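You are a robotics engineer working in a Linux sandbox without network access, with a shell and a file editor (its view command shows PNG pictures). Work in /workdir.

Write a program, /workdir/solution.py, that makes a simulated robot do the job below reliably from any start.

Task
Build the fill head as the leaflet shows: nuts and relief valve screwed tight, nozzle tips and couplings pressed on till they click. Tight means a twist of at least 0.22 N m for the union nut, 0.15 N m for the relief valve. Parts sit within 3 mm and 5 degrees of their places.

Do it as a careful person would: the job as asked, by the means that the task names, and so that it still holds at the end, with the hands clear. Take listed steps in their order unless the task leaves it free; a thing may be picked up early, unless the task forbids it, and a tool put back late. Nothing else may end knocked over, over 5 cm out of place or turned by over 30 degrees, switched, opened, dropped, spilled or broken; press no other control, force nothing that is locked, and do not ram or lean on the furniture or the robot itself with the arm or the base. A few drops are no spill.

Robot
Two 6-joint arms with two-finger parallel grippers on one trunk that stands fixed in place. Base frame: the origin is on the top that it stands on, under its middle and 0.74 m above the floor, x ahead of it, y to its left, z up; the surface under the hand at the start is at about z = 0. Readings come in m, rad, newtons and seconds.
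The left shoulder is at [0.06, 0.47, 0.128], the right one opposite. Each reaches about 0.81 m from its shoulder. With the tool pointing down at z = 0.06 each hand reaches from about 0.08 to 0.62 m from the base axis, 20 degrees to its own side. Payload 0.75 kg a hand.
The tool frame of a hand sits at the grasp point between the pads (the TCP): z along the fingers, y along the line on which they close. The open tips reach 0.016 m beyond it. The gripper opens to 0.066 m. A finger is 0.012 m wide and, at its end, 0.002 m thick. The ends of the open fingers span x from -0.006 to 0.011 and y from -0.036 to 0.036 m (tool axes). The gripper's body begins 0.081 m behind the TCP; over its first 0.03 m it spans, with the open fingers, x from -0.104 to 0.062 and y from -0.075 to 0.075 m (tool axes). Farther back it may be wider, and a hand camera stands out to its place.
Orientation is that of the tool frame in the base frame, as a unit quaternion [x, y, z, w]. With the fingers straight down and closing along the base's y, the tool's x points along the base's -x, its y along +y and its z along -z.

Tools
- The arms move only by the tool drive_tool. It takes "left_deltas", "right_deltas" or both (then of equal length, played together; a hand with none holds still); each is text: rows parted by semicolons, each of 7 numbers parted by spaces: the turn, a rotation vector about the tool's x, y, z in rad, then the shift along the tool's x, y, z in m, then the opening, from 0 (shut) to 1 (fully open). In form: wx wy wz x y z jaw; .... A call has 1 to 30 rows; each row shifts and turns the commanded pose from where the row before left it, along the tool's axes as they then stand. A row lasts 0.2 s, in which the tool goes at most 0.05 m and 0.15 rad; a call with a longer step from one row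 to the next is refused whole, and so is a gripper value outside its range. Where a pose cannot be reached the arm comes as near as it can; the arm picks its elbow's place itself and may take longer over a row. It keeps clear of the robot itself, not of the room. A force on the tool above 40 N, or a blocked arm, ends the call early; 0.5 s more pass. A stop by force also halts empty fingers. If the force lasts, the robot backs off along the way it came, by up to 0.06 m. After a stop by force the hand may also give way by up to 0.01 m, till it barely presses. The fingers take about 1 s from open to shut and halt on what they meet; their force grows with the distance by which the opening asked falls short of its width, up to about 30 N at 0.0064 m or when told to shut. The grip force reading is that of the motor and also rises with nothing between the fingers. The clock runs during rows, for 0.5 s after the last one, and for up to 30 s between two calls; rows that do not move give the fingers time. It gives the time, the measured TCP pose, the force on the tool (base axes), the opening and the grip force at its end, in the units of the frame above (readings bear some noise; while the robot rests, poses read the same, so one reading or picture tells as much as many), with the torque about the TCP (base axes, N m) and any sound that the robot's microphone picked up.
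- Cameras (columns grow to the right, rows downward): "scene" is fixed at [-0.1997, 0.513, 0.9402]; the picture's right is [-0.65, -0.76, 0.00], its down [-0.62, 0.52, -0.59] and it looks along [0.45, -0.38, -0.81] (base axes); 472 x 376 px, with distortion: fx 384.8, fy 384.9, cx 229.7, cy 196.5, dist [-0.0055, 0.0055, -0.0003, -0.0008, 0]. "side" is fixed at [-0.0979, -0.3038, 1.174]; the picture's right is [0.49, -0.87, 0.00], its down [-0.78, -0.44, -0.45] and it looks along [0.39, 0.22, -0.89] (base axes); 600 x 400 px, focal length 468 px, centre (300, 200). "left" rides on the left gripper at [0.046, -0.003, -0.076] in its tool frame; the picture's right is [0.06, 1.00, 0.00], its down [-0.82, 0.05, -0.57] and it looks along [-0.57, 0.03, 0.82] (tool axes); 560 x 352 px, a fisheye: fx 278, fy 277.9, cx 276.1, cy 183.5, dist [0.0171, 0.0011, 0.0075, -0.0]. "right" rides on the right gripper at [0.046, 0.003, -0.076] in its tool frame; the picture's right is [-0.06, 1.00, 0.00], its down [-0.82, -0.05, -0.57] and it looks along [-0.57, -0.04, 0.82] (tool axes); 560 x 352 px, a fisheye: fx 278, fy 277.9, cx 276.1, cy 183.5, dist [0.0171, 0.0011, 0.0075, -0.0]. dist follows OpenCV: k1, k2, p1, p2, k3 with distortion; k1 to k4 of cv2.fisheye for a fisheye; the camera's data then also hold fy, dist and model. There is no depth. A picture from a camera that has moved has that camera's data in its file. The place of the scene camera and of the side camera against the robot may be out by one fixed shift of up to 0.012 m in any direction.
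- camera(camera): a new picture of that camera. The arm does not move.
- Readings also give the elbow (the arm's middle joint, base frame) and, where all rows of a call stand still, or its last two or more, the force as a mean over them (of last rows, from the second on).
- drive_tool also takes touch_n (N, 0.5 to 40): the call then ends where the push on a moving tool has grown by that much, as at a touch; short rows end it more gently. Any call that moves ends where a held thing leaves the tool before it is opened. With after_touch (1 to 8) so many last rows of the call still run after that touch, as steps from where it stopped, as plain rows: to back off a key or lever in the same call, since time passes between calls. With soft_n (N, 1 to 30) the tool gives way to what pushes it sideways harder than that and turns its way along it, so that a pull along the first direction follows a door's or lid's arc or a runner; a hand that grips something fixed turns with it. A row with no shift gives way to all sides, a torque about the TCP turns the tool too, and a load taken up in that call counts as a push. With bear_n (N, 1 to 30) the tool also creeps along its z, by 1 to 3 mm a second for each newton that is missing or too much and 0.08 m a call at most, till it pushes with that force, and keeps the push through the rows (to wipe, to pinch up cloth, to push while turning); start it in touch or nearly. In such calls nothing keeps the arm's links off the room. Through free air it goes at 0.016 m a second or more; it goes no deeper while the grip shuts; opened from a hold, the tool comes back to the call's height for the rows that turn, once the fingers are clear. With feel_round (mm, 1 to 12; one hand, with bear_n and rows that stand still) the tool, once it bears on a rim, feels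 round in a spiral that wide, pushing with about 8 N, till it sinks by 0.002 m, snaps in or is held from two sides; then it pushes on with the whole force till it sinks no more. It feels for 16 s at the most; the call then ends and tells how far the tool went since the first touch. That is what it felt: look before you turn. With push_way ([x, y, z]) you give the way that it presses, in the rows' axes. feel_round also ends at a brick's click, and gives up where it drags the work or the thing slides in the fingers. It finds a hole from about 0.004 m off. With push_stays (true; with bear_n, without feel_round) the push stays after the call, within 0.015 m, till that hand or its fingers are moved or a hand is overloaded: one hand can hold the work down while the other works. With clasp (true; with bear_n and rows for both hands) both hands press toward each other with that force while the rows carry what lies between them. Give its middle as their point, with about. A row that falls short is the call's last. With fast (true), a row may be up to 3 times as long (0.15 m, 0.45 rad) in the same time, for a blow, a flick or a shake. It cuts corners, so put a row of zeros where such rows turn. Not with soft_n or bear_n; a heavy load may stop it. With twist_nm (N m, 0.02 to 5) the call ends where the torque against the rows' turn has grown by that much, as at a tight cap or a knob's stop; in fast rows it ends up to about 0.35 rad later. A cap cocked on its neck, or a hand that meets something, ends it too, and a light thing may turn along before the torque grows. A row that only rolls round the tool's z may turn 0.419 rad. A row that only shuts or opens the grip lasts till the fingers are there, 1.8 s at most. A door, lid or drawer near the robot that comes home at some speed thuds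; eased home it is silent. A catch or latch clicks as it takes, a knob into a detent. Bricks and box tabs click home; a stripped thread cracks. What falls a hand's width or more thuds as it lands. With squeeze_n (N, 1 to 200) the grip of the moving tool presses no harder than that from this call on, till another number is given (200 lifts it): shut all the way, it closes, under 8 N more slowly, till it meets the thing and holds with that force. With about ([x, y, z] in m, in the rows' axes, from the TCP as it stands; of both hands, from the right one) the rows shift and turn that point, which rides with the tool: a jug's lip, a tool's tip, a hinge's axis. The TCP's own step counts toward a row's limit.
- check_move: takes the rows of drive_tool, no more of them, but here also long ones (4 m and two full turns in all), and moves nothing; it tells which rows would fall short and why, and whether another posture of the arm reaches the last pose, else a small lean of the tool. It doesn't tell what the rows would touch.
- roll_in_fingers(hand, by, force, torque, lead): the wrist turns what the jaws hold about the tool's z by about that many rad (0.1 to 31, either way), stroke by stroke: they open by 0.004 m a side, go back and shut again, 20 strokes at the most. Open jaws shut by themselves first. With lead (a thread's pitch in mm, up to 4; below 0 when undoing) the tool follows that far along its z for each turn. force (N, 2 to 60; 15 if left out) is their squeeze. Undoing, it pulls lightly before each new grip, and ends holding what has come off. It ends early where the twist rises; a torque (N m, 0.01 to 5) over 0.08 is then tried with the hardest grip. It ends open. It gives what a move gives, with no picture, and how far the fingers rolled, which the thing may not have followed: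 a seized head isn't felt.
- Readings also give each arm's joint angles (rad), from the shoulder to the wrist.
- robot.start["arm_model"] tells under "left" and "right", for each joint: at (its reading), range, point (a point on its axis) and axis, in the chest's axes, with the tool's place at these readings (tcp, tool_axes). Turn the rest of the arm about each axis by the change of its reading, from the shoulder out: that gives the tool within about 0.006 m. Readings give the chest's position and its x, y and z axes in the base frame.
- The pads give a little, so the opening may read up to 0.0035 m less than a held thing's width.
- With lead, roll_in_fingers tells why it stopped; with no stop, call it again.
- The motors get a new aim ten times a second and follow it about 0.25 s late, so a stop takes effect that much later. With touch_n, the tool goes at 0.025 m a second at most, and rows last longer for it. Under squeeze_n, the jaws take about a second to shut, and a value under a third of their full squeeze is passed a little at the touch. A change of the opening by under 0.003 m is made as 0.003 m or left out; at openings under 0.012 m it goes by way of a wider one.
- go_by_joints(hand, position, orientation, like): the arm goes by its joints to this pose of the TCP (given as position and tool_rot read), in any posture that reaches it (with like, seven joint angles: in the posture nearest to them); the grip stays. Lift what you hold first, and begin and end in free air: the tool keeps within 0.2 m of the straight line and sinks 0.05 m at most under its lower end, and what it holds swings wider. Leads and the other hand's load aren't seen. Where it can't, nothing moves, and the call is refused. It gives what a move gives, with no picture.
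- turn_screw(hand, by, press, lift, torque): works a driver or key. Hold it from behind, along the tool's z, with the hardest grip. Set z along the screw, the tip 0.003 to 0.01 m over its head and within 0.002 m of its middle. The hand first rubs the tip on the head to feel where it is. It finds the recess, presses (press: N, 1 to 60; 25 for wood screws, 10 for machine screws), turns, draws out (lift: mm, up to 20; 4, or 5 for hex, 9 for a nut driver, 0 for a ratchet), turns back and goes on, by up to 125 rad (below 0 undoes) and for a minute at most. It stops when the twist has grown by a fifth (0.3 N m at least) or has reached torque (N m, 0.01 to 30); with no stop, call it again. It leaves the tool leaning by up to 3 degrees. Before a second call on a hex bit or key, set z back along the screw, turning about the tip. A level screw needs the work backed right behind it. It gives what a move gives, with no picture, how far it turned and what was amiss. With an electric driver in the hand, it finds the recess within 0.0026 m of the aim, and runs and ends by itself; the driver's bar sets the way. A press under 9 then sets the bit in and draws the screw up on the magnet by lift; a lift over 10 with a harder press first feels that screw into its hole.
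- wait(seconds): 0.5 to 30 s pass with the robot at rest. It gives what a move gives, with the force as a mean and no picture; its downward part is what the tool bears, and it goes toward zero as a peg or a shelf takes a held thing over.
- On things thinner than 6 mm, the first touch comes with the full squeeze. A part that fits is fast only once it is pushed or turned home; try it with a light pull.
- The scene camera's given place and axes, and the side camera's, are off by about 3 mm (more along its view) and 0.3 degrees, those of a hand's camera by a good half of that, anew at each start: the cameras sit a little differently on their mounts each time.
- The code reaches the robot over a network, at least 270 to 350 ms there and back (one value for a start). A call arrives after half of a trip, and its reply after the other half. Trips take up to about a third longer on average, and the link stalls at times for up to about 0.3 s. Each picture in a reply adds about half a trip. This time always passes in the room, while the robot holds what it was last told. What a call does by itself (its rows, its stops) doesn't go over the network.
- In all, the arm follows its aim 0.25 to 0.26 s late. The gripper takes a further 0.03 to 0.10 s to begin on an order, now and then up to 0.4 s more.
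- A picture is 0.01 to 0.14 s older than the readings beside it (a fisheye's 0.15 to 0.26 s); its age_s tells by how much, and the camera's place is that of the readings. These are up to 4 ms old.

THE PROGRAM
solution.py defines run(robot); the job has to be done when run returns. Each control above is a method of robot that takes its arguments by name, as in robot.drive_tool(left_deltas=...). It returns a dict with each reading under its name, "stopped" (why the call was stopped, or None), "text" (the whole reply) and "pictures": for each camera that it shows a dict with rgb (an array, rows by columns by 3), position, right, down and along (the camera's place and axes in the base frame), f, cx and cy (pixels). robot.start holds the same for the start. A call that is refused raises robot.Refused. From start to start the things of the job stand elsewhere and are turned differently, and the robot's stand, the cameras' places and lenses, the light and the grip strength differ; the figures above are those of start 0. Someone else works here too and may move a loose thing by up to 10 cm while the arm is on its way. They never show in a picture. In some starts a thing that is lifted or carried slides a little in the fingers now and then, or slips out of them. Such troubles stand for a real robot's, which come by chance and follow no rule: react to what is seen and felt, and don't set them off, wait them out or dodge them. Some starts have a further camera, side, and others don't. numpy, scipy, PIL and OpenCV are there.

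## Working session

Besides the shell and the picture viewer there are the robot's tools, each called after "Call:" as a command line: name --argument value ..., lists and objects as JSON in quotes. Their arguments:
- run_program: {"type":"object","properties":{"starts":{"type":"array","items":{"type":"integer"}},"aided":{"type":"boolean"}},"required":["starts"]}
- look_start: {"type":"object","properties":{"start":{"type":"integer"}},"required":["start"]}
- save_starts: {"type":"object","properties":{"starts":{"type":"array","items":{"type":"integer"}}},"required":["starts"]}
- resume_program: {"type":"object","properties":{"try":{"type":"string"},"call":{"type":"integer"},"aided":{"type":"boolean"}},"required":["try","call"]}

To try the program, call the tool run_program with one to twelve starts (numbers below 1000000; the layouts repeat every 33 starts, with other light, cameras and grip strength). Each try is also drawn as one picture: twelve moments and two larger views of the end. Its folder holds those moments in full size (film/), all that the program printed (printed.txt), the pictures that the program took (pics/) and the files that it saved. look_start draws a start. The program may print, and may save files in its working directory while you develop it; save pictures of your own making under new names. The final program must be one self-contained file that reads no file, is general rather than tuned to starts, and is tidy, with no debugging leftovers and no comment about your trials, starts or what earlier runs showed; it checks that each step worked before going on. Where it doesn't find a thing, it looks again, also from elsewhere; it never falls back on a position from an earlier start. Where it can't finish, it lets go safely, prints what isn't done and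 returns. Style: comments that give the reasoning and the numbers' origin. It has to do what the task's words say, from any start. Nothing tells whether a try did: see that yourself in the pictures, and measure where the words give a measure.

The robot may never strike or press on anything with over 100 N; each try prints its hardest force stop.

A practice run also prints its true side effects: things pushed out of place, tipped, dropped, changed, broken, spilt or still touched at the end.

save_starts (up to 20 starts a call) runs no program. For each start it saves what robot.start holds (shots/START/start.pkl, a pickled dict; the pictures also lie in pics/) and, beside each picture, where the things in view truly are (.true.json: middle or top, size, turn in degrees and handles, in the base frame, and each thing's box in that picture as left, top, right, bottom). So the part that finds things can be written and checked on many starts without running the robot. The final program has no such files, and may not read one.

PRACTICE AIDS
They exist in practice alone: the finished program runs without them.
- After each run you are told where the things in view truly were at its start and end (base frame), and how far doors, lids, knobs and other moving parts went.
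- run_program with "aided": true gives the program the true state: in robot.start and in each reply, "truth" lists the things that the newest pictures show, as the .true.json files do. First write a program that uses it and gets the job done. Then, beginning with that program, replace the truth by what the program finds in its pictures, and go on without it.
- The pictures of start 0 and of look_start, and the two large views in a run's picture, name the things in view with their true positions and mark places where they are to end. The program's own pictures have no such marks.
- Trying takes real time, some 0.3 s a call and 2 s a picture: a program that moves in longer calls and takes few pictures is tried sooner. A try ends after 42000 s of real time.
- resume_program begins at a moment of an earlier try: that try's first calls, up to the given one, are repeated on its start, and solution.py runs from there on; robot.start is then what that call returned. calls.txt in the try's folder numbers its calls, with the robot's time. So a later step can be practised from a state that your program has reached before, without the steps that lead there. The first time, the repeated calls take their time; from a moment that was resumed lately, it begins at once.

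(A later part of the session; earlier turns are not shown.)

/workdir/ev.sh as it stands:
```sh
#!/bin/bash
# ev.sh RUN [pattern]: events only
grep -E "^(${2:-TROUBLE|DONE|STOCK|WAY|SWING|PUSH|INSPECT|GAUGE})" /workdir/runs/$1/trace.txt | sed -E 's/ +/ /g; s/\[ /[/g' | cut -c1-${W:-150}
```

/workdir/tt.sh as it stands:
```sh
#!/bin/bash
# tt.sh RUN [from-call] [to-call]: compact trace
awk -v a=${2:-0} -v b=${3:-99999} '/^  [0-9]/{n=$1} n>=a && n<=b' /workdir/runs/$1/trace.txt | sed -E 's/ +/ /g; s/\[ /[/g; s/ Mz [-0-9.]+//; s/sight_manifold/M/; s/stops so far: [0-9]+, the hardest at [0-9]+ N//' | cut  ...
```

```bash
cd /workdir; cat src/50_cell.py src/55_grasps.py
```

```text
# --------------------------------------------------------------------------
# The work cell: what stands where, and looking at it.
# --------------------------------------------------------------------------

# The line of sight (tool axes) through the middle of the picture's part above the fingers.
SIGHT = unit(np.array([-0.3, 0, 0.95]))
# The tallest loose things, the tubes in their rack, stay below this.
UNSEEN_HEIGHT = 135 * MM
# A thing is there if it shows with this clarity; the bare table gives about half of it.
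CLEAR = 0.3


def table_tint(view):
    """The tint of the bare table, which fills most of a picture taken from high up."""
    tint = view.tint()[(view.free > 0) & (view.rgb[..., 1] > 40)]
    tint = tint[tint[:, 1] > -0.1]
    return np.median(tint[tint[:, 0] > np.percentile(tint[:, 0], 90) - 0.1], 0)


class Cell:
    def __init__(self, robot):
        self.robot = robot
        self.arms = [Arm(robot, "left"), Arm(robot, "right")]
        self.manifold = None
        self.plate, self.parts, self.rack, self.seats = [], [], [], leaflet_steps()
        self.gone = []      # parts that turned out not to be where they were thought to be
        # Until the table has been surveyed, tubes may stand anywhere and the leaflet anywhere behind.
        self.floor, self.rng = UNSEEN_HEIGHT, np.random.default_rng(0)
        self.leaflet = [Body(Box((0, -550, 0), (10, 550, 270)), frame(at=0.5 * X))]

    def bodies(self, without=()):
        stand = [Body(shape, frame(at=(arm.shoulder + arm.state[arm.BASE]) * [1, 1, 0]))
                 for arm in self.arms for shape in (ARM_BASE, BASE_BOX)]
        return [b for b in [Body(POLE, frame())] + stand + self.plate + self.rack + self.leaflet + self.parts
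                if b not in without]

    def other(self, arm):
        return self.arms[arm is self.arms[0]]

    def space(self, arm, without=()):
        upper, fore, _, tool = self.other(arm).links(self.other(arm).q)
        limbs = [Body(shape, pose) for shape, pose in zip(LIMBS, (upper, fore, tool))]
        return Space(self.bodies([arm.held, *without]) + limbs, self.floor)

    def travel(self, arm, goal):
        arm.above = None
        load = arm.held and Hull(apply(arm.grip, arm.held.shape.skin))
        path = self.space(arm).route(arm, goal, max(arm.width, arm.jaw * FULL_OPENING), load, self.rng)
        if not arm.follow(path):
            raise Trouble("stopped on the way: " + arm.reply["stopped"])

    def viewpoint(self, arm, target, azimuth, tilt, distance):
        """The joints at which the hand camera has the target in the free part of its picture."""
        turn = tool_turn(azimuth, tilt)
        return arm.joints_for(frame(turn, target - turn @ (distance * SIGHT + arm.given_mount[:3, 3])), False)

    # ---- the manifold, and the arms' errors

    def find_manifold(self, view):
        """Its place in a plan of the picture: a grey rectangle of its size with table beside it."""
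        step = 4 * MM
        x, y = np.meshgrid(np.arange(0.1, 0.48, step), np.arange(-0.45, 0.45, step), indexing="ij")
        uv = view.pixels(np.stack([x, y, 0 * x + PLATE_TOP], -1))
        grey = sample(view.foreign().astype(np.float32), uv) * (sample(view.rgb, uv)[..., 0] > 55)
        vote = ((2 * grey - 1) * view.shows(uv)).astype(np.float32)
        size = np.round((PLATE.high - PLATE.low)[1::-1] / step).astype(int)
        inner, outer = (cv2.boxFilter(vote, -1, tuple(size + k), normalize=False) for k in (0, 12))
        score = (2 * inner - outer) / size.prod()
        best = np.unravel_index(score.argmax(), score.shape)
        return frame(at=(x[best], y[best], 0)) if score[best] > 0.85 else None

    def landmarks(self, arm):
        """The edges of the manifold and of the tubes that stand in it, as far as nothing hides them."""
        if arm.held:
            arm.held.pose = arm.tool() @ arm.grip
        near = [b for b in self.bodies(self.plate[:6] + self.leaflet) if norm(b.pose[:2, 3] - self.manifold[:2, 3]) < 0.3]
        sources = [unhidden(manifold_edges, self.manifold, near)]
        for seat in self.seats:
            if seat.kind is TUBE and seat.part:
                sources.append(unhidden(lambda eye, at=seat.place: moved_edges(frame(at=at), TUBE.edges(eye - at)[::2]),
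                                        self.manifold, [body for body in near if body is not seat.part] + self.plate[:1]))
        return lambda eye: np.vstack([source(eye) for source in sources])

    def sight_manifold(self, arm, view=None):
        """Take a picture and correct the arm's model by where the manifold shows in it."""
        view = view or arm.look()
        sensitivity = arm.sensitivity(self.manifold)
        covariance = sensitivity @ arm.covariance @ sensitivity.T + spread(*[3e-4] * 3, *[0.1 * MM] * 3)
        fit = Fit(view, invert(view.pose) @ self.manifold, covariance, self.landmarks(arm))
        view.fixed = fit.matched >= 25 and fit.share > 0.6 and fit.surprise() < 5
        if view.fixed:
            arm.learn(sensitivity, fit)
            view.pose, view.mount = arm.tool() @ arm.mount(), arm.mount()
        return view

    def sight_loose(self, arm, part, shift):
        """Find a part near where it is thought to rest. Its known height also corrects the arm's model."""
        view = self.sight_manifold(arm)
        near = [body for body in self.bodies([part]) if body.distance(part.middle()[None])[0] < 0.12]

        def fit_of(guess):
            sensitivity = arm.sensitivity(guess.pose)
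            covariance = sensitivity @ arm.covariance @ sensitivity.T + guess.doubt(shift)
            return Fit(view, invert(view.pose) @ guess.pose, covariance, unhidden(guess.edges, guess.pose, near))

        # Only from close by does the wide hole of a nut or a tip tell its foot from its top for sure.
        kind, fit = part.shape, fit_of(part)
        rivals = [part.turned_over()] if kind in (NUT, TIP) else []
        if fit.quality < 0.55:
            rivals += [Part(kind, kind.resting(*attitude, part.middle())) for attitude in kind.attitudes(12)]
        rival = max(map(fit_of, rivals), key=lambda each: each.quality, default=fit)
        if rival.matched >= 20 and rival.quality > max(fit.quality + 0.15, 0.55):
            part.pose = view.pose @ rival.pose
            raise Trouble("the " + kind.name + " lies another way round")
        if fit.matched < 10 or max(fit.quality, fit.share - 0.1) < CLEAR:
            part.state = "lost"
            raise Trouble("the " + kind.name + " is not where it was")
        arm.learn(arm.sensitivity(part.pose), fit)
        part.pose = arm.tool() @ arm.mount() @ fit.pose

    def place_manifold(self, pose):
        self.manifold = pose
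        pieces = [(PLATE, 0 * Z), (BRACKETS, 0 * Z), *((PORT, place) for place in PORT_PLACES),
                  (POST, BEER_PLACE), (STUD, STUD_PLACE), (POST, GAS_PLACE)]
        self.plate = [Body(shape, shifted(pose, place)) for shape, place in pieces]

    def calibrate(self, arm):
        """Look at the manifold from high up in postures that differ as much as they can."""
        rng, space, first = self.rng, self.space(arm), self.manifold is None
        if first:
            # The manifold is put where the first picture has it; the base's place takes up the error.
            arm.covariance[arm.BASE, arm.BASE] += spread(0.03, 0.03, 0)
        postures = []
        while len(postures) < 60:
            target = (0.3 * X if first else self.manifold[:3, 3]) + [0, rng.uniform(-0.05, 0.15) * arm.sign, PLATE_TOP]
            q = self.viewpoint(arm, target, rng.uniform(-np.pi, np.pi), rng.uniform(-0.7, 0.7), rng.uniform(0.2, 0.34))
            if q is not None and abs(q[5]) < 2.2 and abs(q[3]) < 1.3 and space.gaps(arm, q, FULL_OPENING).min() >= space.FAR:
                postures.append(q)
        postures.sort(key=lambda q: -(arm.forward(q) @ arm.given_mount)[2, 3] + 0.3 * arm.forward(q)[2, 2])
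        done, tints, mounted = [], [], False
        while len(done) < 7:
            if len(postures) < 44:
                raise Trouble("the " + arm.side + " hand's camera doesn't make out the manifold")
            q = postures.pop(0)
            self.travel(arm, q)
            view = arm.look()
            mounted = mounted or arm.learn_mount(view)
            tints.append(table_tint(view))
            arm.table_tint = view.table_tint = np.median(tints, 0)
            if self.manifold is None and (pose := self.find_manifold(view)) is not None:
                self.place_manifold(pose)
            if self.manifold is not None and self.sight_manifold(arm, view).fixed:
                done.append(q)
                postures.sort(key=lambda p: -norm((p - np.array(done)) * [2, 1, 1, 1, 1, 0.4]).min())
        # Put the room's origin back where the robot has its own, as well as the arms so far tell.
        calibrated = [arm] if first else self.arms
        error = np.mean([each.state[each.BASE] for each in calibrated], 0) * [1, 1, 0]
        for each in calibrated:
            each.state[each.BASE] -= error
        self.place_manifold(shifted(self.manifold, -error))

    def park(self, arm):
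        q = arm.joints_for(frame(tool_turn(0.5 * arm.sign, 0), (0.3, 0.6 * arm.sign, 0.27)))
        if abs(q - arm.q).max() > 0.1:
            self.travel(arm, q)

    # ---- the loose things

    def survey_postures(self, arm, scatter):
        """High over the arm's half of the table, with the camera turned all ways."""
        stations, space = [(0.24, 0.20), (0.38, 0.16), (0.42, 0.36), (0.41, 0.56), (0.28, 0.62), (0.28, 0.40)], self.space(arm)
        for k, (x, y) in enumerate(stations):
            at = np.array([x, y * arm.sign, 0.23]) + scatter * self.rng.uniform(-1, 1, 3) * [0.05, 0.1, 0]
            for roll in np.array([-2.1, 0, 2.1])[::(-1) ** k] + scatter * self.rng.uniform(-0.7, 0.7):
                for tilt in (-0.15, 0, 0.15):
                    q = arm.joints_for(frame(tool_turn(heading(at - arm.shoulder) + roll, tilt), at))
                    if q is not None and space.gaps(arm, q, FULL_OPENING).min() > 20 * MM:
                        yield q
                        break

    def missing(self):
        """The kinds of part of which fewer are known than the leaflet needs."""
        return list(Counter(seat.kind for seat in self.seats) - Counter(part.shape for part in self.parts))

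    def survey(self):
        """Look the table over; while parts are missing, again from other places, and heeding fainter signs."""
        for arm in self.arms:
            self.park(arm)
        views, self.floor = [], UNSEEN_HEIGHT
        try:
            for attempt, least in enumerate((0.44, 0.37, CLEAR)):
                for arm in self.arms:
                    arm.jaw = 1.0
                    for q in self.survey_postures(arm, attempt > 0):
                        self.travel(arm, q)
                        views.append(self.sight_manifold(arm))
                    self.park(arm)
                self.take_stock(views, least)
                if not self.missing():
                    break
        finally:
            self.floor = 0.0

    def take_stock(self, views, least):
        """Keep what is still seen in its place, and look for the rest where the table isn't bare."""
        self.rack = [rack for rack in self.rack if clarity(rack, views, self.bodies(), 1.5 * MM) > CLEAR]
        self.parts = [part for part in self.parts if part.state == "fitted"
                      or part.state == "loose" and clarity(part, views, self.bodies(), 1.5 * MM) > CLEAR]
        known = self.bodies(self.leaflet)
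        plan, found = Plan(views, known), []
        # The rack is the narrowest thing that is wider than a bell.
        for blob in plan.blobs(55 * MM):
            pose, length, width = plan.rectangle(blob)
            if 0.39 < length < 0.48 and 0.5 < pose[0, 3] < 0.8 and width > 0.08:
                turn = rot_z((heading(pose[:3, 1]) + np.pi / 2) % np.pi - np.pi / 2)
                foot = frame(turn, pose[:3, 3] - turn[:, 0] * width / 2)
                self.leaflet = [Body(LEAFLET_FOOT, foot), Body(LEAFLET, foot @ frame(rot_y(LEAFLET_LEAN)))]
                plan.strike(pose, length, width)
            elif abs(length - 0.195) < 0.02 and abs(width - 0.067) < 0.015 and plan.apart(blob):
                self.rack = [Rack(pose)]
                clarity(self.rack[0], views, known, 3 * MM)
                plan.strike(pose, length, width)
        for blob in plan.blobs(6 * MM):
            if plan.rectangle(blob)[1] < 0.13 and plan.apart(blob):
                found += identify(plan, blob, self.missing(), views, known)
        # Tubes stand in the rack or in ports; an empty port looks a little like a tube from above.
        holes = [(apply(rack.pose, place), 0) for rack, place in product(self.rack, RACK_PLACES)]
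        holes += [(apply(self.manifold, seat.place), 0.1) for seat in self.seats if seat.kind is TUBE and not seat.part]
        for place, likeness in holes:
            tube = Part(TUBE, frame(at=place))
            found.append((clarity(tube, views, known + self.rack, 1 * MM) - likeness, tube))
        self.admit(found, views, 0.44)
        for kind in self.missing():
            for value, part in Rummage(plan, views, self.bodies(), self.plate[:2] + self.rack).find(kind):
                # What has misled once will look the same again.
                misled = sum(gone.shape is kind and norm(gone.middle() - part.middle()) < 20 * MM for gone in self.gone)
                found.append((value - 0.05 * misled, part))
        self.admit(found, views, least)

    def admit(self, found, views, least):
        """Take in the clearest of these parts, as many as are missing; no two can be in one place."""
        for value, part in sorted(found, key=lambda each: -each[0]):
            vacant = (all(body.distance(part.middle()[None]) > 3 * MM for body in self.bodies())
                      and all(part.distance(other.middle()[None]) > 3 * MM for other in self.parts))
            reach = min(norm((part.middle() - arm.shoulder)[:2]) for arm in self.arms)
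            if value > least and vacant and 0.12 < reach < 0.68 and part.middle()[0] > -0.05 and part.shape in self.missing():
                part.shade = shade_of(part, views)
                self.parts.append(part)
# --------------------------------------------------------------------------
# Choosing grips. The parts are round, so a grip is given by its style and
# by the hand's spin about the part's axis.
# --------------------------------------------------------------------------

# As a rule the pads close across the part's axis at its waist, and the hand leans from that axis.
# A part that lies against something is pinched wherever there is room: askew, at any share of its length.
Style = namedtuple("Style", "lean skew share", defaults=[0, None])
STYLES = [Style(np.radians(lean)) for lean in [0, 180] + [
    side * lean for lean in (12, 25, 37, 45, 52, 62, 76, 90, 106, 120, 135, 155) for side in (1, -1)]]
PINCHES = [Style(*each) for each in product(np.radians(np.arange(54, 136, 9)), np.arange(16) * np.pi / 8, (0.2, 0.5, 0.8))]
SPINS = np.arange(24) * np.pi / 12
# The point (tool axes) that grips: in the pads' middle, 6 mm short of their ends.
PAD = np.array([3.5, 0, 10]) * MM
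# Beyond this tilt of the hand its body meets the table or the manifold.
MOST_TILT = 1.1
# A push at a greater lean bends the wrist too much to stay straight.
MOST_PRESSING_LEAN = 0.5
# What a hand must keep from other things at a grip; it is placed to about 1.5 mm.
LEAST_GAP, EASY_GAP = 2.5 * MM, 12 * MM
# What it is worth to save setting a part down once more, against tilt (rad) and tight gaps.
LEG_COST = 3
# The room between each open finger and the part, and what it costs to have less of it.
SPARES = (5 * MM, 0), (2.5 * MM, 1.5)


@lru_cache(None)
def grip_for(kind, style):
    """A part's pose in the tool, and its width between the pads.

    At lean 0 its top points at the wrist; above 0, to the fisheye's side.
    """
    turn = rot_y(np.pi / 2 - style.lean) @ rot_z(style.skew) @ rot_y(np.pi / 2)
    if not style.share:
        return frame(turn, PAD - kind.waist * turn[:, 2]), kind.girth
    grip = frame(turn, PAD - style.share * kind.length * turn[:, 2])
    x, y, _ = (apply(grip, kind.skin) - PAD).T
    y = y[abs(x) < 12 * MM]
    return shifted(grip, -(y.max() + y.min()) / 2 * Y), np.ptp(y)


def strain(q):
    """A cost that grows near the joints' limits and the stretched elbow, where the arm is placed less well."""
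    cramped = np.maximum(0.3 - np.minimum(q - LOWEST, HIGHEST - q), 0).sum()
    return 0.3 * abs(q[3]) + 0.1 * abs(q[5]) + 4 * cramped + 2.5 * max(1.1 - q[2], 0) + 8 * max(0.7 - q[2], 0)


Hold = namedtuple("Hold", "cost arm style grip tool width opening")
Leg = namedtuple("Leg", "cost start take goal give")


class Station:
    """A pose at which a part is taken up or set down, by a straight move of rise from above."""

    def __init__(self, planner, space, kind, pose, rise, seat=None):
        self.arms, self.failures, self.manifold = planner.arms, planner.failures, planner.manifold
        self.space, self.kind, self.pose, self.rise = space, kind, pose, rise
        self.seat, self.holds = seat, {}

    def hold(self, arm, style):
        """The best way for this arm to hold the part here in this style; None if there is none."""
        if (arm, style) not in self.holds:
            self.holds[arm, style] = self.search(arm, style)
        return self.holds[arm, style]

    def search(self, arm, style):
        kind, standing = self.kind, abs(self.pose[2, 2]) > 0.99
        if style.share and standing and (self.pose[2, 2] > 0 or style.skew % np.pi):
            return None
        # A nut's ends differ only by their holes, so the camera has to face its top before it may go on a tube.
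        if kind is NUT and not standing and -1.2 < style.lean < 0:
            return None
        if self.seat and self.seat.pressed and abs(style.lean) > MOST_PRESSING_LEAN:
            return None
        options, best, axis = [], None, along(self.pose[:3, 2], self.pose[:3, 3])
        grip, width = grip_for(kind, style)
        if style.share:     # the pads hold best square to the part, near its middle, and not on a cone
            radii = np.interp(style.share * kind.length + np.array([-MM, MM]), *kind.profile.T[::-1])
            doubt = 2 * abs(np.sin(2 * style.skew)) + 3 * abs(style.share - 0.5) + min(2 * np.ptp(radii) / MM, 4)
        else:               # a long part's foot is seen end on at a lean of 0.47, and hardly at all at great leans
            doubt = np.exp(-((style.lean - 0.47) / 0.4) ** 2) + np.clip(3 * (abs(style.lean) - 0.5), 0, 1)
            doubt *= (kind.length / 0.09) ** 2
        # The fingers close along a level line: any line will do for a standing part.
        for spin in SPINS if standing else (0, np.pi):
            tool = axis @ frame(rot_z(spin)) @ invert(grip)
            tilt = np.arccos(-tool[2, 2].clip(-1, 1))
            if tilt < MOST_TILT and (q := arm.joints_for(tool, False)) is not None:
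                cost = strain(q) + tilt + doubt + self.failures[kind, arm, style] + 2.5 * self.blindness(arm, tool)
                options += [Hold(cost + extra, arm, style, grip, tool, width, width + 2 * spare)
                            for spare, extra in SPARES if width + 2 * spare < FULL_OPENING]
        for option in sorted(options, key=lambda hold: hold.cost):
            if best and option.cost > best.cost:
                break
            gap = self.gap(option)
            cost = option.cost + 3 * max(0, 1 - gap / EASY_GAP)
            if gap > LEAST_GAP and (not best or cost < best.cost):
                best = option._replace(cost=cost)
        return best

    def blindness(self, arm, tool):
        """Over a seat the hand is placed by the plate's outline: 0 if it sees 0.3 m of that, 1 if none."""
        if not self.seat:
            return 0
        camera = shifted(tool, (self.rise - 10 * MM) * Z) @ arm.given_mount
        x, y, z = apply(invert(camera) @ self.manifold, PLATE_OUTLINE).T
        above_fingers = (abs(x) < 1.3 * z) & (-0.7 * z < y) & (y < 0.3 * abs(x))
        return max(0, 1 - above_fingers.sum() / 60)

    def gap(self, hold):
        """The least gap that the open hand keeps on its way down to a hold."""
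        arm, path, least = hold.arm, [], np.full(3, np.inf)
        for height in np.linspace(0, self.rise, 2 + int(self.rise / (25 * MM))):
            path.insert(0, arm.joints_for(shifted(hold.tool, height * Z), False))
            if path[0] is None:
                return 0
            least = np.minimum(least, self.space.gaps(arm, path[0], hold.opening))
            # Near the base the robot has to be asked; the less likely its consent, the tighter the hold counts.
            gap = min(*least[:2], np.interp(least[2], [-1.5 * BERTH_DOUBT, 0], [LEAST_GAP, EASY_GAP]))
            if gap <= LEAST_GAP:
                return 0
        return gap if least[2] > 0 or arm.allows(path) else 0

    def link(self, other, styles=STYLES):
        """The best leg by which one arm brings the part from here to another station, or None."""
        first, second = sorted((self, other), key=lambda station: -len(station.holds))
        legs = [Leg(self.hold(*how).cost + other.hold(*how).cost, self, self.hold(*how), other, other.hold(*how))
                for how in product(self.arms, styles) if first.hold(*how) and second.hold(*how)]
        return min(legs, key=lambda leg: leg.cost, default=None)


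def cheapest(ways):
    return min(ways, key=lambda way: sum(leg.cost + LEG_COST for leg in way), default=None)


def plan_way(start, goal, stops):
    """The legs that bring a part from start to goal, set down at up to two of the stops between."""
    ways = [[leg] for leg in [start.link(goal)] if leg]
    if ways and ways[0][0].cost < LEG_COST + 2:
        return ways[0]
    if not any(start.hold(*how) for how in product(start.arms, STYLES)):
        return None
    firsts, lasts = [], []
    for stop in stops:
        last = stop.link(goal)
        first = start.link(stop) if last or len(firsts) < 24 else None
        firsts, lasts = firsts + [first] * bool(first), lasts + [last] * bool(last)
        if first and last:
            ways.append([first, last])
            if len(ways) > 8:
                break
    if not ways:
        pairs = sorted(product(firsts, lasts), key=lambda pair: pair[0].cost + pair[1].cost)
        ways = islice(([first, middle, last] for first, last in pairs if (middle := first.goal.link(last.start))), 12)
    return cheapest(ways)
```

```bash
cd /workdir; W=130 ./tt.sh 051_start54 815 826 | grep -v ask; echo; W=130 ./tt.sh 051_start54 918 926| grep -v ask; echo; W=130 ./tt.sh 051_start29 600 610| grep -v ask;  cat src/45_space.py | sed -n 1,75p
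```

```text
 816 1592s l [135 273 55] off [0.7 -1.5 -0.4] w22.3 g0 F [5 -4 0]
 v246 M n0 sh0.00 q0.00 d [0. 0. 0.] ax [0. 0. 0.]
 v246 fit_of n77 sh0.87 q0.69 d [1.3 -1.7 -4.3] ax [0.4 0. 1.4]
 818 1595s l [135 271 19] off [-1.3 0. -0.8] w22.3 g0 F [2 1 4]
 819 1596s l [136 271 20] off [-0.6 0.4 0.1] w22.3 g0 F [0 0 4]
 820 1598s l [136 271 19] off [0. 0. 0.] w21.6 g0 F [3 1 3] stopped in row 2 (left hand): the force on the tool passed its limit a
 821 1600s l [137 270 19] off [0.5 -0.5 0.4] w10.6 g33 F [0 -1 0]
 822 1602s l [137 272 55] off [0.1 0.7 -0.1] w10.6 g33 F [0 -3 -8]
 v247 held n63 q0.69/0.65 pad [0.4 0.7 -1.2] lean 0.7 
DROP [132.1 183.2 45.8]
 824 1605s l [137 271 56] off [0.2 0.1 0.8] w18.6 g0 F [0 -1 1]
 826 1608s l [137 272 56] off [0.5 1.2 0. ] w0.0 g25 F [-1 0 -1]
TROUBLE the fill tube has slipped out of the fingers < fall insert fit bring step
=== checkpoint 826 trouble

 920 1804s l [165 277 59] off [-0.4 0. 2.8] w22.5 g0 F [6 -1 0]
 v284 M n56 sh0.38 q0.38 d [-1.7 -0.5 -0.4] ax [-0.1 -0.1 -0. ]
 v284 fit_of n64 sh0.86 q0.74 d [1.9 0. -2.9] ax [0. 0. 0.9]
 922 1807s l [166 276 19] off [-2. 0.2 -0.5] w22.5 g0 F [0 0 5]
 923 1809s l [169 276 19] off [0.6 0.3 -0.9] w22.5 g0 F [-1 1 2]
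 924 1810s l [169 276 19] off [0.9 0.1 2.9] w23.0 g1 F [-4 16 18]
 925 1811s l [168 275 19] off [0. 0. 0.] w20.0 g0 F [-6 19 24] stopped in row 1 (left hand): the force on the tool passed its limi
TROUBLE the fingers didn't close on the fill tube < take bring step run <module>
=== checkpoint 925 trouble
 926 1813s l [167 274 56] off [-0.3 -1.1 -0. ] w10.6 g32 F [0 -3 -7]

 600 1355s r [341 -339 16] off [0.9 1.2 3. ] w22.6 g3 F [-8 -1 33] 
 601 1357s r [340 -339 17] off [0. 0. 0.] w22.0 g1 F [-4 -2 7] stopped in row 4 (right hand): the force on the tool passed its lim
 602 1359s r [341 -339 17] off [1. 0.9 3.1] w22.6 g3 F [-1 -3 22]
 603 1360s r [342 -340 16] off [2. 0.5 2.9] w22.2 g2 F [-1 -5 23]
 604 1362s r [342 -340 17] off [2. 0.4 3. ] w22.1 g1 F [2 -3 24]
 605 1364s r [342 -340 16] off [2.1 0.4 2.9] w22.6 g3 F [-1 -4 33]
 606 1365s r [342 -340 17] off [0. 0. 0.] w22.0 g1 F [-5 -1 7] stopped in row 2 (right hand): the force on the tool passed its lim
 607 1366s r [342 -339 17] off [0.2 0.2 0.1] w10.6 g33 F [0 0 2]
TROUBLE the fill tube has slipped out of the fingers < check_load send follow glide take
 608 1369s r [339 -342 49] off [0. 0. 0.] w0.0 g26 F [0 0 0] stopped in row 6 (right hand): the held thing left the tool; the comm
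=== checkpoint 608 trouble
 609 1370s r [339 -342 49] off [0.2 0.1 -0.1] w22.0 g0 F [2 1 1]
 610 1372s r [340 -340 54] off [1.2 1.1 0.4] w22.0 g0 F [0 0 -5]
# --------------------------------------------------------------------------
# Free space.
# --------------------------------------------------------------------------

# Behind the fingers, in tool axes: their rail, the fisheye on its bracket, a second
# camera's housing, and motor with wrist. Last the forearm, in its own axes.
HAND_BODY = [Hull(Box(*ends).corners) for ends in (
    ((-20, -77, -104), (30, 77, -79)), ((-40, -50, -125), (30, 50, -85)), ((30, -12, -110), (62, 12, -72)),
    ((-124, -24, -140), (-30, 24, -92)), ((-36, -42, -230), (42, 42, -100)))]
FOREARM_BODY = Hull(Box((-32, -40, -300), (32, 40, 30)).corners)
POLE = Turned([(60, 0), (60, 45), (40, 45), (40, 600)])
ARM_BASE, BASE_BOX = Turned([(103, 0), (103, 8), (72, 79), (42, 79), (42, 190)]), Box((-195, -52, 0), (-60, 52, 65))
# The other arm, roughly: upper arm, forearm and hand, each in its own axes.
LIMBS = Box((-40, -50, 0), (90, 50, 340)), Box((-40, -50, 0), (40, 50, 300)), Box((-125, -80, -230), (65, 80, 20))


@lru_cache(None)
def hand_hulls(width_mm):
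    return [Hull(finger_corners(width_mm * MM, side)) for side in (1, -1)] + HAND_BODY


class Space:
    """Tells how near an arm comes to a set of bodies and to the table."""

    FAR = 30 * MM

    def __init__(self, bodies, floor=0.0):
        self.columns, self.floor = np.vstack([body.skin() for body in bodies]).T.copy(), floor
        self.squares = (self.columns ** 2).sum(0)

    def around(self, T, z):
        """The points within 0.2 m of a place on a frame's z axis, as columns in that frame's axes."""
        centre = T[:3, 3] + z * T[:3, 2]
        near = self.squares - 2 * centre @ self.columns < 0.2 ** 2 - centre @ centre
        return T[:3, :3].T @ (self.columns.compress(near, 1) - T[:3, 3:])

    def gaps(self, arm, q, width, load=None):
        """The gaps to the bodies, to the table and to where the robot may bar the hand.

        load is a hull that rides with the tool. The fingertips may come close to the table.
        """
        _, _, wrist, tool = (shifted(T, arm.state[arm.BASE]) for T in arm.links(q + arm.state[arm.OFFSETS]))
        hand = hand_hulls(round(width / MM))
        hulls, points = hand + ([load] if load else []), self.around(tool, -0.08)
        heights = [(hull.corners @ tool[2, :3]).min() + tool[2, 3] - self.floor for hull in hulls]
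        gap = FOREARM_BODY.gap(self.around(wrist, -0.13), self.FAR)
        for hull in hulls:
            gap = hull.gap(points, gap)
        return np.array([gap, min(min(heights[:2]) + 5 * MM, *heights[2:]), arm.berth(q) - BERTH_DOUBT])

    def passes(self, arm, path, width, load, margin):
        """Whether the joint path keeps the margin; near its ends, only as much as they have."""
        first, last = (self.gaps(arm, q, width, load) - 2 * MM for q in (path[0], path[-1]))
        for a, b in zip(path, path[1:]):
            count = 1 + int(sweep(b - a) / 0.03)
            for q in np.linspace(a, b, count, endpoint=False)[::-1]:
                needed = np.minimum(first + 5 * margin * sweep(q - path[0]), last + 5 * margin * sweep(q - path[-1]))
                if (self.gaps(arm, q, width, load) < np.minimum(needed, [margin, margin, margin / 4])).any():
                    return False
        return True

    def route(self, arm, goal, width, load, rng, margin=20 * MM):
        """Joint values that lead to the goal: straight if that is free, else over the top."""
        start = arm.q
        if self.passes(arm, [start, goal], width, load, margin):
            return [goal]
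        lifts = [(0.05, 0), (0.1, 0), (0.1, 0.08), (0.18, 0.03), (0.26, 0.05), (0.26, 0.18)]
        for attempt in range(120):
            up, back = lifts[attempt % len(lifts)]
            vias = [raised(arm, start, up, back), raised(arm, goal, up, back)]
            if attempt >= len(lifts):
                detour = np.mean(vias, 0) + rng.normal(0, 1, 6) * [0.3, 0.25, 0.25, 0.3, 0.3, 0.6]
                vias = [vias[0]] * rng.integers(2) + [np.clip(detour, LOWEST, HIGHEST)] + [vias[1]] * rng.integers(2)
            if self.passes(arm, [start, *vias, goal], width, load, margin * (1 - attempt / 140)):
                return [*vias, goal]
```

```bash
cd /workdir; W=130 ./tt.sh 051_start29 590 600| grep -v ask | tail -12; for r in runs/051_*; do echo $r; awk '/fit_of/{l=$0} /^  [0-9]/{ if ($0 ~ / g(2[5-9]|3[0-9]) / && prev ~ / g[0-9] /) print substr(l,1,75) " | " substr(prev,1,100); prev=$0}' $r/trace.txt | sed -E 's/ +/ /g; s/\[ /[/g' | awk -F'|' '{split($2,a,"]"); n=split(a[1],b," "); if (b[n]+0<30) print}' | sed -E 's/ ax [^|]*//; s/Mz.*//' ; done
```

```text
DONE fill tube 2 592 1336s cpu 81 mem 276
=== checkpoint 592 fill tube 2
WAY fill tube 1 [326. -303. 9.] r-90(4.3+3.2) > l-62(4.7+3.1)
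 593 1342s l [301 601 271] off [1.4 0.7 0.7] w21.6 g0 F [7 2 4] 
 594 1345s r [340 -341 55] off [1.1 -4. 2.1] w21.6 g0 F [3 0 5] 
 v223 M n0 sh0.00 q0.00 d [0. 0. 0.] ax [0. 0. 0.]
 v223 fit_of n33 sh0.72 q0.66 d [3.5 -4.1 3. ] ax [-1.4 0.4 -4.6]
 596 1348s r [340 -337 16] off [0.3 2.6 2.6] w21.6 g0 F [-1 -2 25] 
 597 1350s r [340 -337 16] off [0.4 2.5 2.8] w22.2 g2 F [2 1 24] 
 598 1352s r [340 -338 16] off [0.5 2.4 2.8] w22.4 g3 F [1 0 31] 
 599 1353s r [340 -339 17] off [0.7 1.5 3.1] w22.6 g3 F [-5 0 29] 
 600 1355s r [341 -339 16] off [0.9 1.2 3. ] w22.6 g3 F [-8 -1 33] 
runs/051_start29
 v182 fit_of n1 sh0.01 q0.10 d [0.5 2.7 -0. ]| 488 1100s l [460 22 20] off [-0.3 0.8 4.5] w22.0 g0 F [-12 12 8] 
 v219 fit_of n1 sh0.01 q0.07 d [-1.1 -0.2 0.2]| 572 1300s l [462 26 19] off [-0.5 -0.3 3.1] w21.9 g0 F [8 -2 8] 
 v223 fit_of n33 sh0.72 q0.66 d [3.5 -4.1 3. ]| 606 1365s r [342 -340 17] off [0. 0. 0.] w22.0 g1 F [-5 -1 7] 
 v260 fit_of n3 sh0.09 q0.09 d [-4.2 -7.5 -0.1]| 694 1569s r [337 -330 19] off [-0.2 -0.6 2.4] w21.3 g0 F [0 -4 13] 
 v299 fit_of n51 sh0.56 q0.49 d [-9.3 -18.5 -6.9]| 786 1786s l [167 28 20] off [0.2 0.4 2.9] w21.9 g0 F [-3 8 6] 
runs/051_start30
 v48 fit_of n108 sh0.82 q0.73 d [0.1 -0.5 0.4]| 109 262s l [226 -26 20] off [-0.8 0. -0.9] w58.0 g0 F [1 -3 3] 
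 v217 fit_of n10 sh0.19 q0.23 d [12.6 17.1 0.8]| 542 1228s l [524 49 18] off [-0.9 -0.4 0.8] w25.5 g0 F [2 0 8] 
 v257 fit_of n2 sh0.03 q0.04 d [3.3 6.1 0. ]| 634 1437s r [116 -131 19] off [0.4 -0.2 5.5] w21.8 g1 F [-2 -4 21] 
 v261 fit_of n74 sh0.85 q0.72 d [-1. -9.1 -2.6]| 654 1474s l [99 -140 20] off [-0.2 0.2 3.3] w21.4 g0 F [1 3 14] 
 v300 fit_of n3 sh0.05 q0.07 d [-0.6 -1.1 0.1]| 747 1681s l [471 88 20] off [-0.4 -0.8 3.8] w22.3 g0 F [-2 4 8] 
runs/051_start35
 v49 fit_of n42 sh0.50 q0.47 d [-0.2 0.1 -0.1]| 119 299s r [372 -14 20] off [-0.5 0.1 -2.1] w43.9 g0 F [4 5 3] 
 v220 fit_of n63 sh0.71 q0.59 d [0.3 0.3 -1.4]| 567 1306s l [500 36 20] off [0.3 0.3 1.8] w22.1 g0 F [-2 2 7] 
 v261 fit_of n54 sh0.84 q0.71 d [1.9 -0.2 -1.6]| 751 1571s r [182 -390 18] off [-0.3 -0.6 0.4] w25.4 g0 F [1 0 5] 
 v299 fit_of n31 sh0.91 q0.79 d [1. 1.2 -0.1]| 845 1771s r [244 -271 18] off [0.4 1.8 0.9] w22.2 g0 F [-3 0 13] 
 v303 fit_of n1 sh0.01 q0.07 d [0.7 -2.3 -0.1]| 866 1816s l [156 -109 19] off [-0.8 -0.9 1.6] w21.7 g0 F [0 -2 3] 
 v342 fit_of n12 sh0.29 q0.27 d [1.9 -4.5 1. ]| 963 2028s l [362 126 16] off [-0.3 -0.4 3.1] w21.2 g0 F [-2 3 11] 
runs/051_start53
 v178 fit_of n34 sh0.50 q0.48 d [2.4 3.4 -1.8]| 454 991s l [475 116 18] off [0.4 -0.1 0.7] w21.7 g0 F [1 -1 5] 
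 v217 fit_of n12 sh0.29 q0.28 d [8.4 12.4 -0.1]| 544 1194s l [496 28 15] off [-0.7 -0.1 2.3] w22.4 g1 F [1 2 10] 
 v255 fit_of n58 sh0.72 q0.61 d [1.3 -1.4 -1.2]| 632 1389s l [490 37 18] off [-0.1 -0.9 1.7] w22.2 g0 F [2 1 6] 
 v260 fit_of n60 sh0.75 q0.67 d [1. 0.8 -0.4]| 659 1438s l [316 183 20] off [0. -0.2 0.6] w30.4 g0 F [0 -2 5] 
 v264 fit_of n71 sh0.80 q0.66 d [-0.3 2.8 -5.8]| 676 1473s r [197 134 20] off [-0. 0.3 4. ] w21.5 g0 F [1 -5 9] 
 v382 fit_of n72 sh0.82 q0.71 d [-0.3 -1.3 -0.8]| 950 2129s r [187 129 19] off [-0.2 0.5 2.3] w21.3 g0 F [1 -1 8] 
runs/051_start54
 v48 fit_of n117 sh0.89 q0.81 d [-0.6 -0.2 0.3]| 110 285s r [253 -249 22] off [-0.8 0.1 -0.2] w58.0 g0 F [2 2 5] 
 v144 fit_of n26 sh0.76 q0.66 d [3.1 -3.2 -0.7]| 454 944s r [480 -94 19] off [-0.5 0.9 3. ] w21.4 g0 F [-3 -1 9] 
 v148 fit_of n75 sh0.82 q0.64 d [-1.6 -0.8 -4.2]| 480 985s l [99 -190 20] off [-0.2 0.6 3.6] w21.6 g0 F [-1 11 8] 
 v187 fit_of n1 sh0.02 q0.11 d [-0.4 -0.7 -0. ]| 583 1206s l [439 48 17] off [0.8 0.6 4. ] w21.6 g0 F [-8 9 10] 
 v246 fit_of n77 sh0.87 q0.69 d [1.3 -1.7 -4.3]| 820 1598s l [136 271 19] off [0. 0. 0.] w21.6 g0 F [3 1 3] 
 v284 fit_of n64 sh0.86 q0.74 d [1.9 0. -2.9]| 925 1811s l [168 275 19] off [0. 0. 0.] w20.0 g0 F [-6 19 24] 
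runs/051_start56
 v135 fit_of n39 sh0.81 q0.68 d [1.7 0.7 0.2]| 414 852s r [362 -62 18] off [0.7 0.6 3.2] w22.4 g0 F [-2 -4 11] 
 v139 fit_of n64 sh0.71 q0.62 d [-2.4 3.8 -1.3]| 454 896s r [496 -464 22] off [0.5 0.1 5.2] w20.8 g0 F [-2 -4 16] 
 v178 fit_of n21 sh0.64 q0.57 d [3.8 -1.5 2.3]| 571 1121s r [277 -317 16] off [0.3 0.2 2.6] w23.2 g2 F [-4 -3 19] 
 v218 fit_of n75 sh0.85 q0.72 d [-2.5 4.9 -1. ]| 690 1340s r [495 -465 21] off [0.2 -0.1 5.5] w22.0 g0 F [2 -4 12] 
 v223 fit_of n1 sh0.05 q0.06 d [-2.1 -3.3 0. ]| 730 1403s l [359 -36 18] off [-0.3 -0.3 -0.6] w30.8 g0 F [2 -2 4] 
 v227 fit_of n76 sh0.84 q0.71 d [-4.7 9.6 -2.1]| 753 1444s r [379 93 21] off [0.7 -0.5 5.2] w20.8 g0 F [-4 -10 12] 
 v265 fit_of n2 sh0.08 q0.12 d [-0.2 -0.4 0.1]| 850 1654s l [407 103 18] off [-0.1 -0.6 4.2] w22.0 g0 F [-2 1 18] 
 v269 fit_of n4 sh0.10 q0.13 d [-12.9 -22.5 0.6]| 880 1693s l [388 139 18] off [0.2 -0.2 6. ] w22.0 g2 F [8 0 24] 
 v356 fit_of n41 sh0.82 q0.72 d [0.1 -2.2 0.7]| 1225 2271s l [377 89 17] off [0.8 -1. 3.2] w22.4 g0 F [1 -2 11] 
 v360 fit_of n2 sh0.04 q0.07 d [-5.2 -9.3 0.1]| 1247 2305s l [383 133 20] off [0.5 -0.7 3.4] w21.2 g0 F [6 0 10] 
runs/051_start57
 v179 fit_of n29 sh0.85 q0.79 d [-0.8 2.9 -0.1]| 510 1089s r [502 -104 18] off [-0.2 -0.5 2.4] w21.5 g0 F [1 0 10] 
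 v183 fit_of n72 sh0.81 q0.62 d [-1.1 2.9 -0.7]| 566 1137s r [414 -500 19] off [0.4 0.6 1.9] w21.3 g0 F [3 -2 9] 
 v188 fit_of n16 sh0.31 q0.31 d [4.1 -3.4 0.1]| 594 1188s l [418 -3 19] off [-0.1 0.4 2. ] w22.1 g0 F [-1 1 2] 
 v192 fit_of n52 sh0.79 q0.58 d [-0.4 1.3 -3.3]| 624 1221s l [240 246 16] off [0.2 -0.1 4.7] w21.5 g0 F [4 -4 21] 
 v231 fit_of n67 sh0.72 q0.60 d [-1.3 -1.2 0.5]| 732 1442s l [440 123 20] off [-0.3 -0.2 4.7] w21.8 g0 F [4 2 10] 
runs/051_start64
 v49 fit_of n26 sh0.21 q0.20 d [-1. 0.1 -0. ]| 110 283s r [420 -223 21] off [-0.1 1.1 -0.9] w34.1 g0 F [-2 -1 3] 
 v181 fit_of n22 sh0.33 q0.35 d [-3.9 -17.4 0.1]| 455 1089s r [66 -141 16] off [-0.1 0.1 4.1] w22.1 g2 F [-2 0 16] 
 v220 fit_of n75 sh0.79 q0.68 d [1.1 1.7 0.3]| 551 1314s r [462 -67 18] off [-1. -0. 3.6] w21.4 g0 F [-1 1 12] 
 v224 fit_of n59 sh0.66 q0.57 d [3.2 1.1 -1. ]| 567 1344s r [74 -173 20] off [0.3 0.1 3.4] w21.1 g0 F [-3 -7 20] 
 v228 fit_of n61 sh0.68 q0.56 d [-1.7 0.3 7.5]| 590 1393s l [283 215 20] off [0.2 -0.3 0.4] w21.8 g0 F [2 -1 3] 
 v232 fit_of n0 sh0.00 q0.03 d [0. 0. 0.]| 614 1440s r [83 -190 19] off [-0. -0.2 2. ] w21.6 g0 F [-5 -11 22] 
```

```bash
cd /workdir; ./ev.sh 051_start64 'DROP|WAY|TROUBLE|STOCK|DONE|GAUGE|INSPECT|   part fill' | cut -c1-135; cat runs/051_start64/printed.txt | tail -12
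```

```text
STOCK 105 250s cpu 24 mem 267 views 14..48 missing [] rack 1 leaflet 2
 part fill tube [329. 184. 66.] tilt 0 shade 1.43
 part fill tube [407. 294. 66.] tilt 0 shade 1.41
 part fill tube [355. 220. 66.] tilt 0 shade 1.46
 part fill tube [381. 257. 66.] tilt 0 shade 1.45
WAY removal coupling [418. -225. 12.] ('right', '81/180/0.5', '0.4', array([180., 36.]))
WAY fill tube 4 [329. 184. 66.] l-25(0.5+0.5) > r-12(0.3+0.3)
DROP [329.9 181.8 50. ]
TROUBLE the fill tube has slipped out of the fingers < fall insert put_down bring step
STOCK 210 502s cpu 53 mem 415 views 55..90 missing [] rack 1 leaflet 2
 part fill tube [407. 293. 66.] tilt 0 shade 1.41
 part fill tube [354. 221. 65.] tilt 0 shade 1.46
 part fill tube [381. 257. 65.] tilt 0 shade 1.45
 part fill tube [282. 216. 16.] tilt 107 shade 1.66
WAY fill tube 4 [354. 221. 65.] l-12(0.3+0.3) > r-12(1.1+0.3)
WAY fill tube 4 [330. 26. 103.] r-25(0.5+0.5)
GAUGE fill tube 4 [0.6 -0.1 0.2] ax [-0.5 -0.1]
DONE fill tube 4 248 595s cpu 56 mem 415
WAY fill tube 3 [381. 257. 65.] l-37(1.7+1.9)
DROP [330.5 -105.8 63.6]
TROUBLE the fill tube has slipped out of the fingers < fall insert fit bring step
STOCK 340 802s cpu 80 mem 456 views 101..136 missing [] rack 1 leaflet 2
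 part fill tube [406. 294. 65.] tilt 0 shade 1.41
 part fill tube [281. 217. 15.] tilt 111 shade 1.66
 part fill tube [300. -166. 51.] tilt 93 shade 1.70
WAY fill tube 3 [406. 294. 65.] l-25(1.5+3.5)
GAUGE fill tube 3 [0.1 -0.2 -0.1] ax [-0. -0.]
DONE fill tube 3 356 849s cpu 82 mem 456
WAY fill tube 2 [300. -166. 51.] NONE
WAY fill tube 2 [281. 217. 15.] NONE
WAY removal fill tube [300. -166. 51.] ('right', '117/202/0.8', '5.3', array([148., -188.]))
TROUBLE the fill tube lies another way round < sight_loose lay_down put_down bring step
STOCK 449 1067s cpu 96 mem 456 views 145..180 missing [] rack 1 leaflet 2
 part fill tube [279. 217. 13.] tilt 111 shade 1.66
 part fill tube [104. -146. 6.] tilt 92 shade 1.70
WAY fill tube 2 [104. -146. 6.] r-62(4.7+5.0)
DROP [335.7 -39.6 64. ]
TROUBLE the fill tube has slipped out of the fingers < fall insert fit bring step
STOCK 542 1288s cpu 110 mem 456 views 184..219 missing [] rack 1 leaflet 2
 part fill tube [279. 218. 8.] tilt 110 shade 1.66
 part fill tube [436. -68. 8.] tilt 94 shade 1.77
WAY fill tube 2 [436. -68. 8.] r106(4.0+3.7) > r62(4.7+3.2)
WAY fill tube 2 [101. -158. 8.] r62(4.8+3.2)
GAUGE fill tube 2 [0.5 0.8 -0.9] ax [-0.1 -0.1]
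DONE fill tube 2 585 1378s cpu 115 mem 456
WAY fill tube 1 [279. 218. 8.] NONE
WAY removal fill tube [279. 218. 8.] ('left', '117/0/0.5', '1.5', array([128., -112.]))
WAY fill tube 1 [99. -162. 8.] r62(5.6+3.5)
DROP [326.6 33.3 64.7]
TROUBLE the fill tube has slipped out of the fingers < fall insert fit bring step
TROUBLE the fill tube 1 isn't seen on its seat < gauge inspect recover run <module>
INSPECT False
STOCK 707 1656s cpu 146 mem 456 views 237..272 missing ['fill tube'] rack 1 leaflet 2
STOCK 781 1850s cpu 176 mem 520 views 237..308 missing ['fill tube'] rack 1 leaflet 2
STOCK 855 2039s cpu 207 mem 626 views 237..344 missing ['fill tube'] rack 1 leaflet 2
TROUBLE there is no fill tube that a hand can bring < next_leg bring step run <module>
STOCK 929 2230s cpu 232 mem 626 views 345..380 missing ['fill tube'] rack 1 leaflet 2
STOCK 1003 2421s cpu 261 mem 626 views 345..416 missing ['fill tube'] rack 1 leaflet 2
STOCK 1077 2616s cpu 292 mem 658 views 345..452 missing ['fill tube'] rack 1 leaflet 2
TROUBLE there is no fill tube that a hand can bring < next_leg bring step run <module>
STOCK 1151 2807s cpu 317 mem 658 views 453..488 missing ['fill tube'] rack 1 leaflet 2
STOCK 1225 2995s cpu 349 mem 658 views 453..524 missing ['fill tube'] rack 1 leaflet 2
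STOCK 1299 3194s cpu 383 mem 658 views 453..560 missing ['fill tube'] rack 1 leaflet 2
TROUBLE there is no fill tube that a hand can bring < next_leg bring step run <module>
STOCK 1373 3387s cpu 411 mem 658 views 561..596 missing ['fill tube'] rack 1 leaflet 2
STOCK 1447 3583s cpu 439 mem 658 views 561..632 missing ['fill tube'] rack 1 leaflet 2
STOCK 1521 3771s cpu 470 mem 658 views 561..668 missing [] rack 1 leaflet 2
 part fill tube [178. 68. 27.] tilt 115 shade 1.50
WAY fill tube 1 [178. 68. 27.] l62(5.1+3.2)
TROUBLE the fill tube lies another way round < sight_loose take bring step run
fill tube 4 the fill tube has slipped out of the fingers
fill tube 3 the fill tube has slipped out of the fingers
fill tube 2 the fill tube lies another way round
fill tube 2 the fill tube has slipped out of the fingers
fill tube 1 the fill tube has slipped out of the fingers
fill tube 1 there is no fill tube that a hand can bring
fill tube 1 there is no fill tube that a hand can bring
fill tube 1 there is no fill tube that a hand can bring
fill tube 1 the fill tube lies another way round
```

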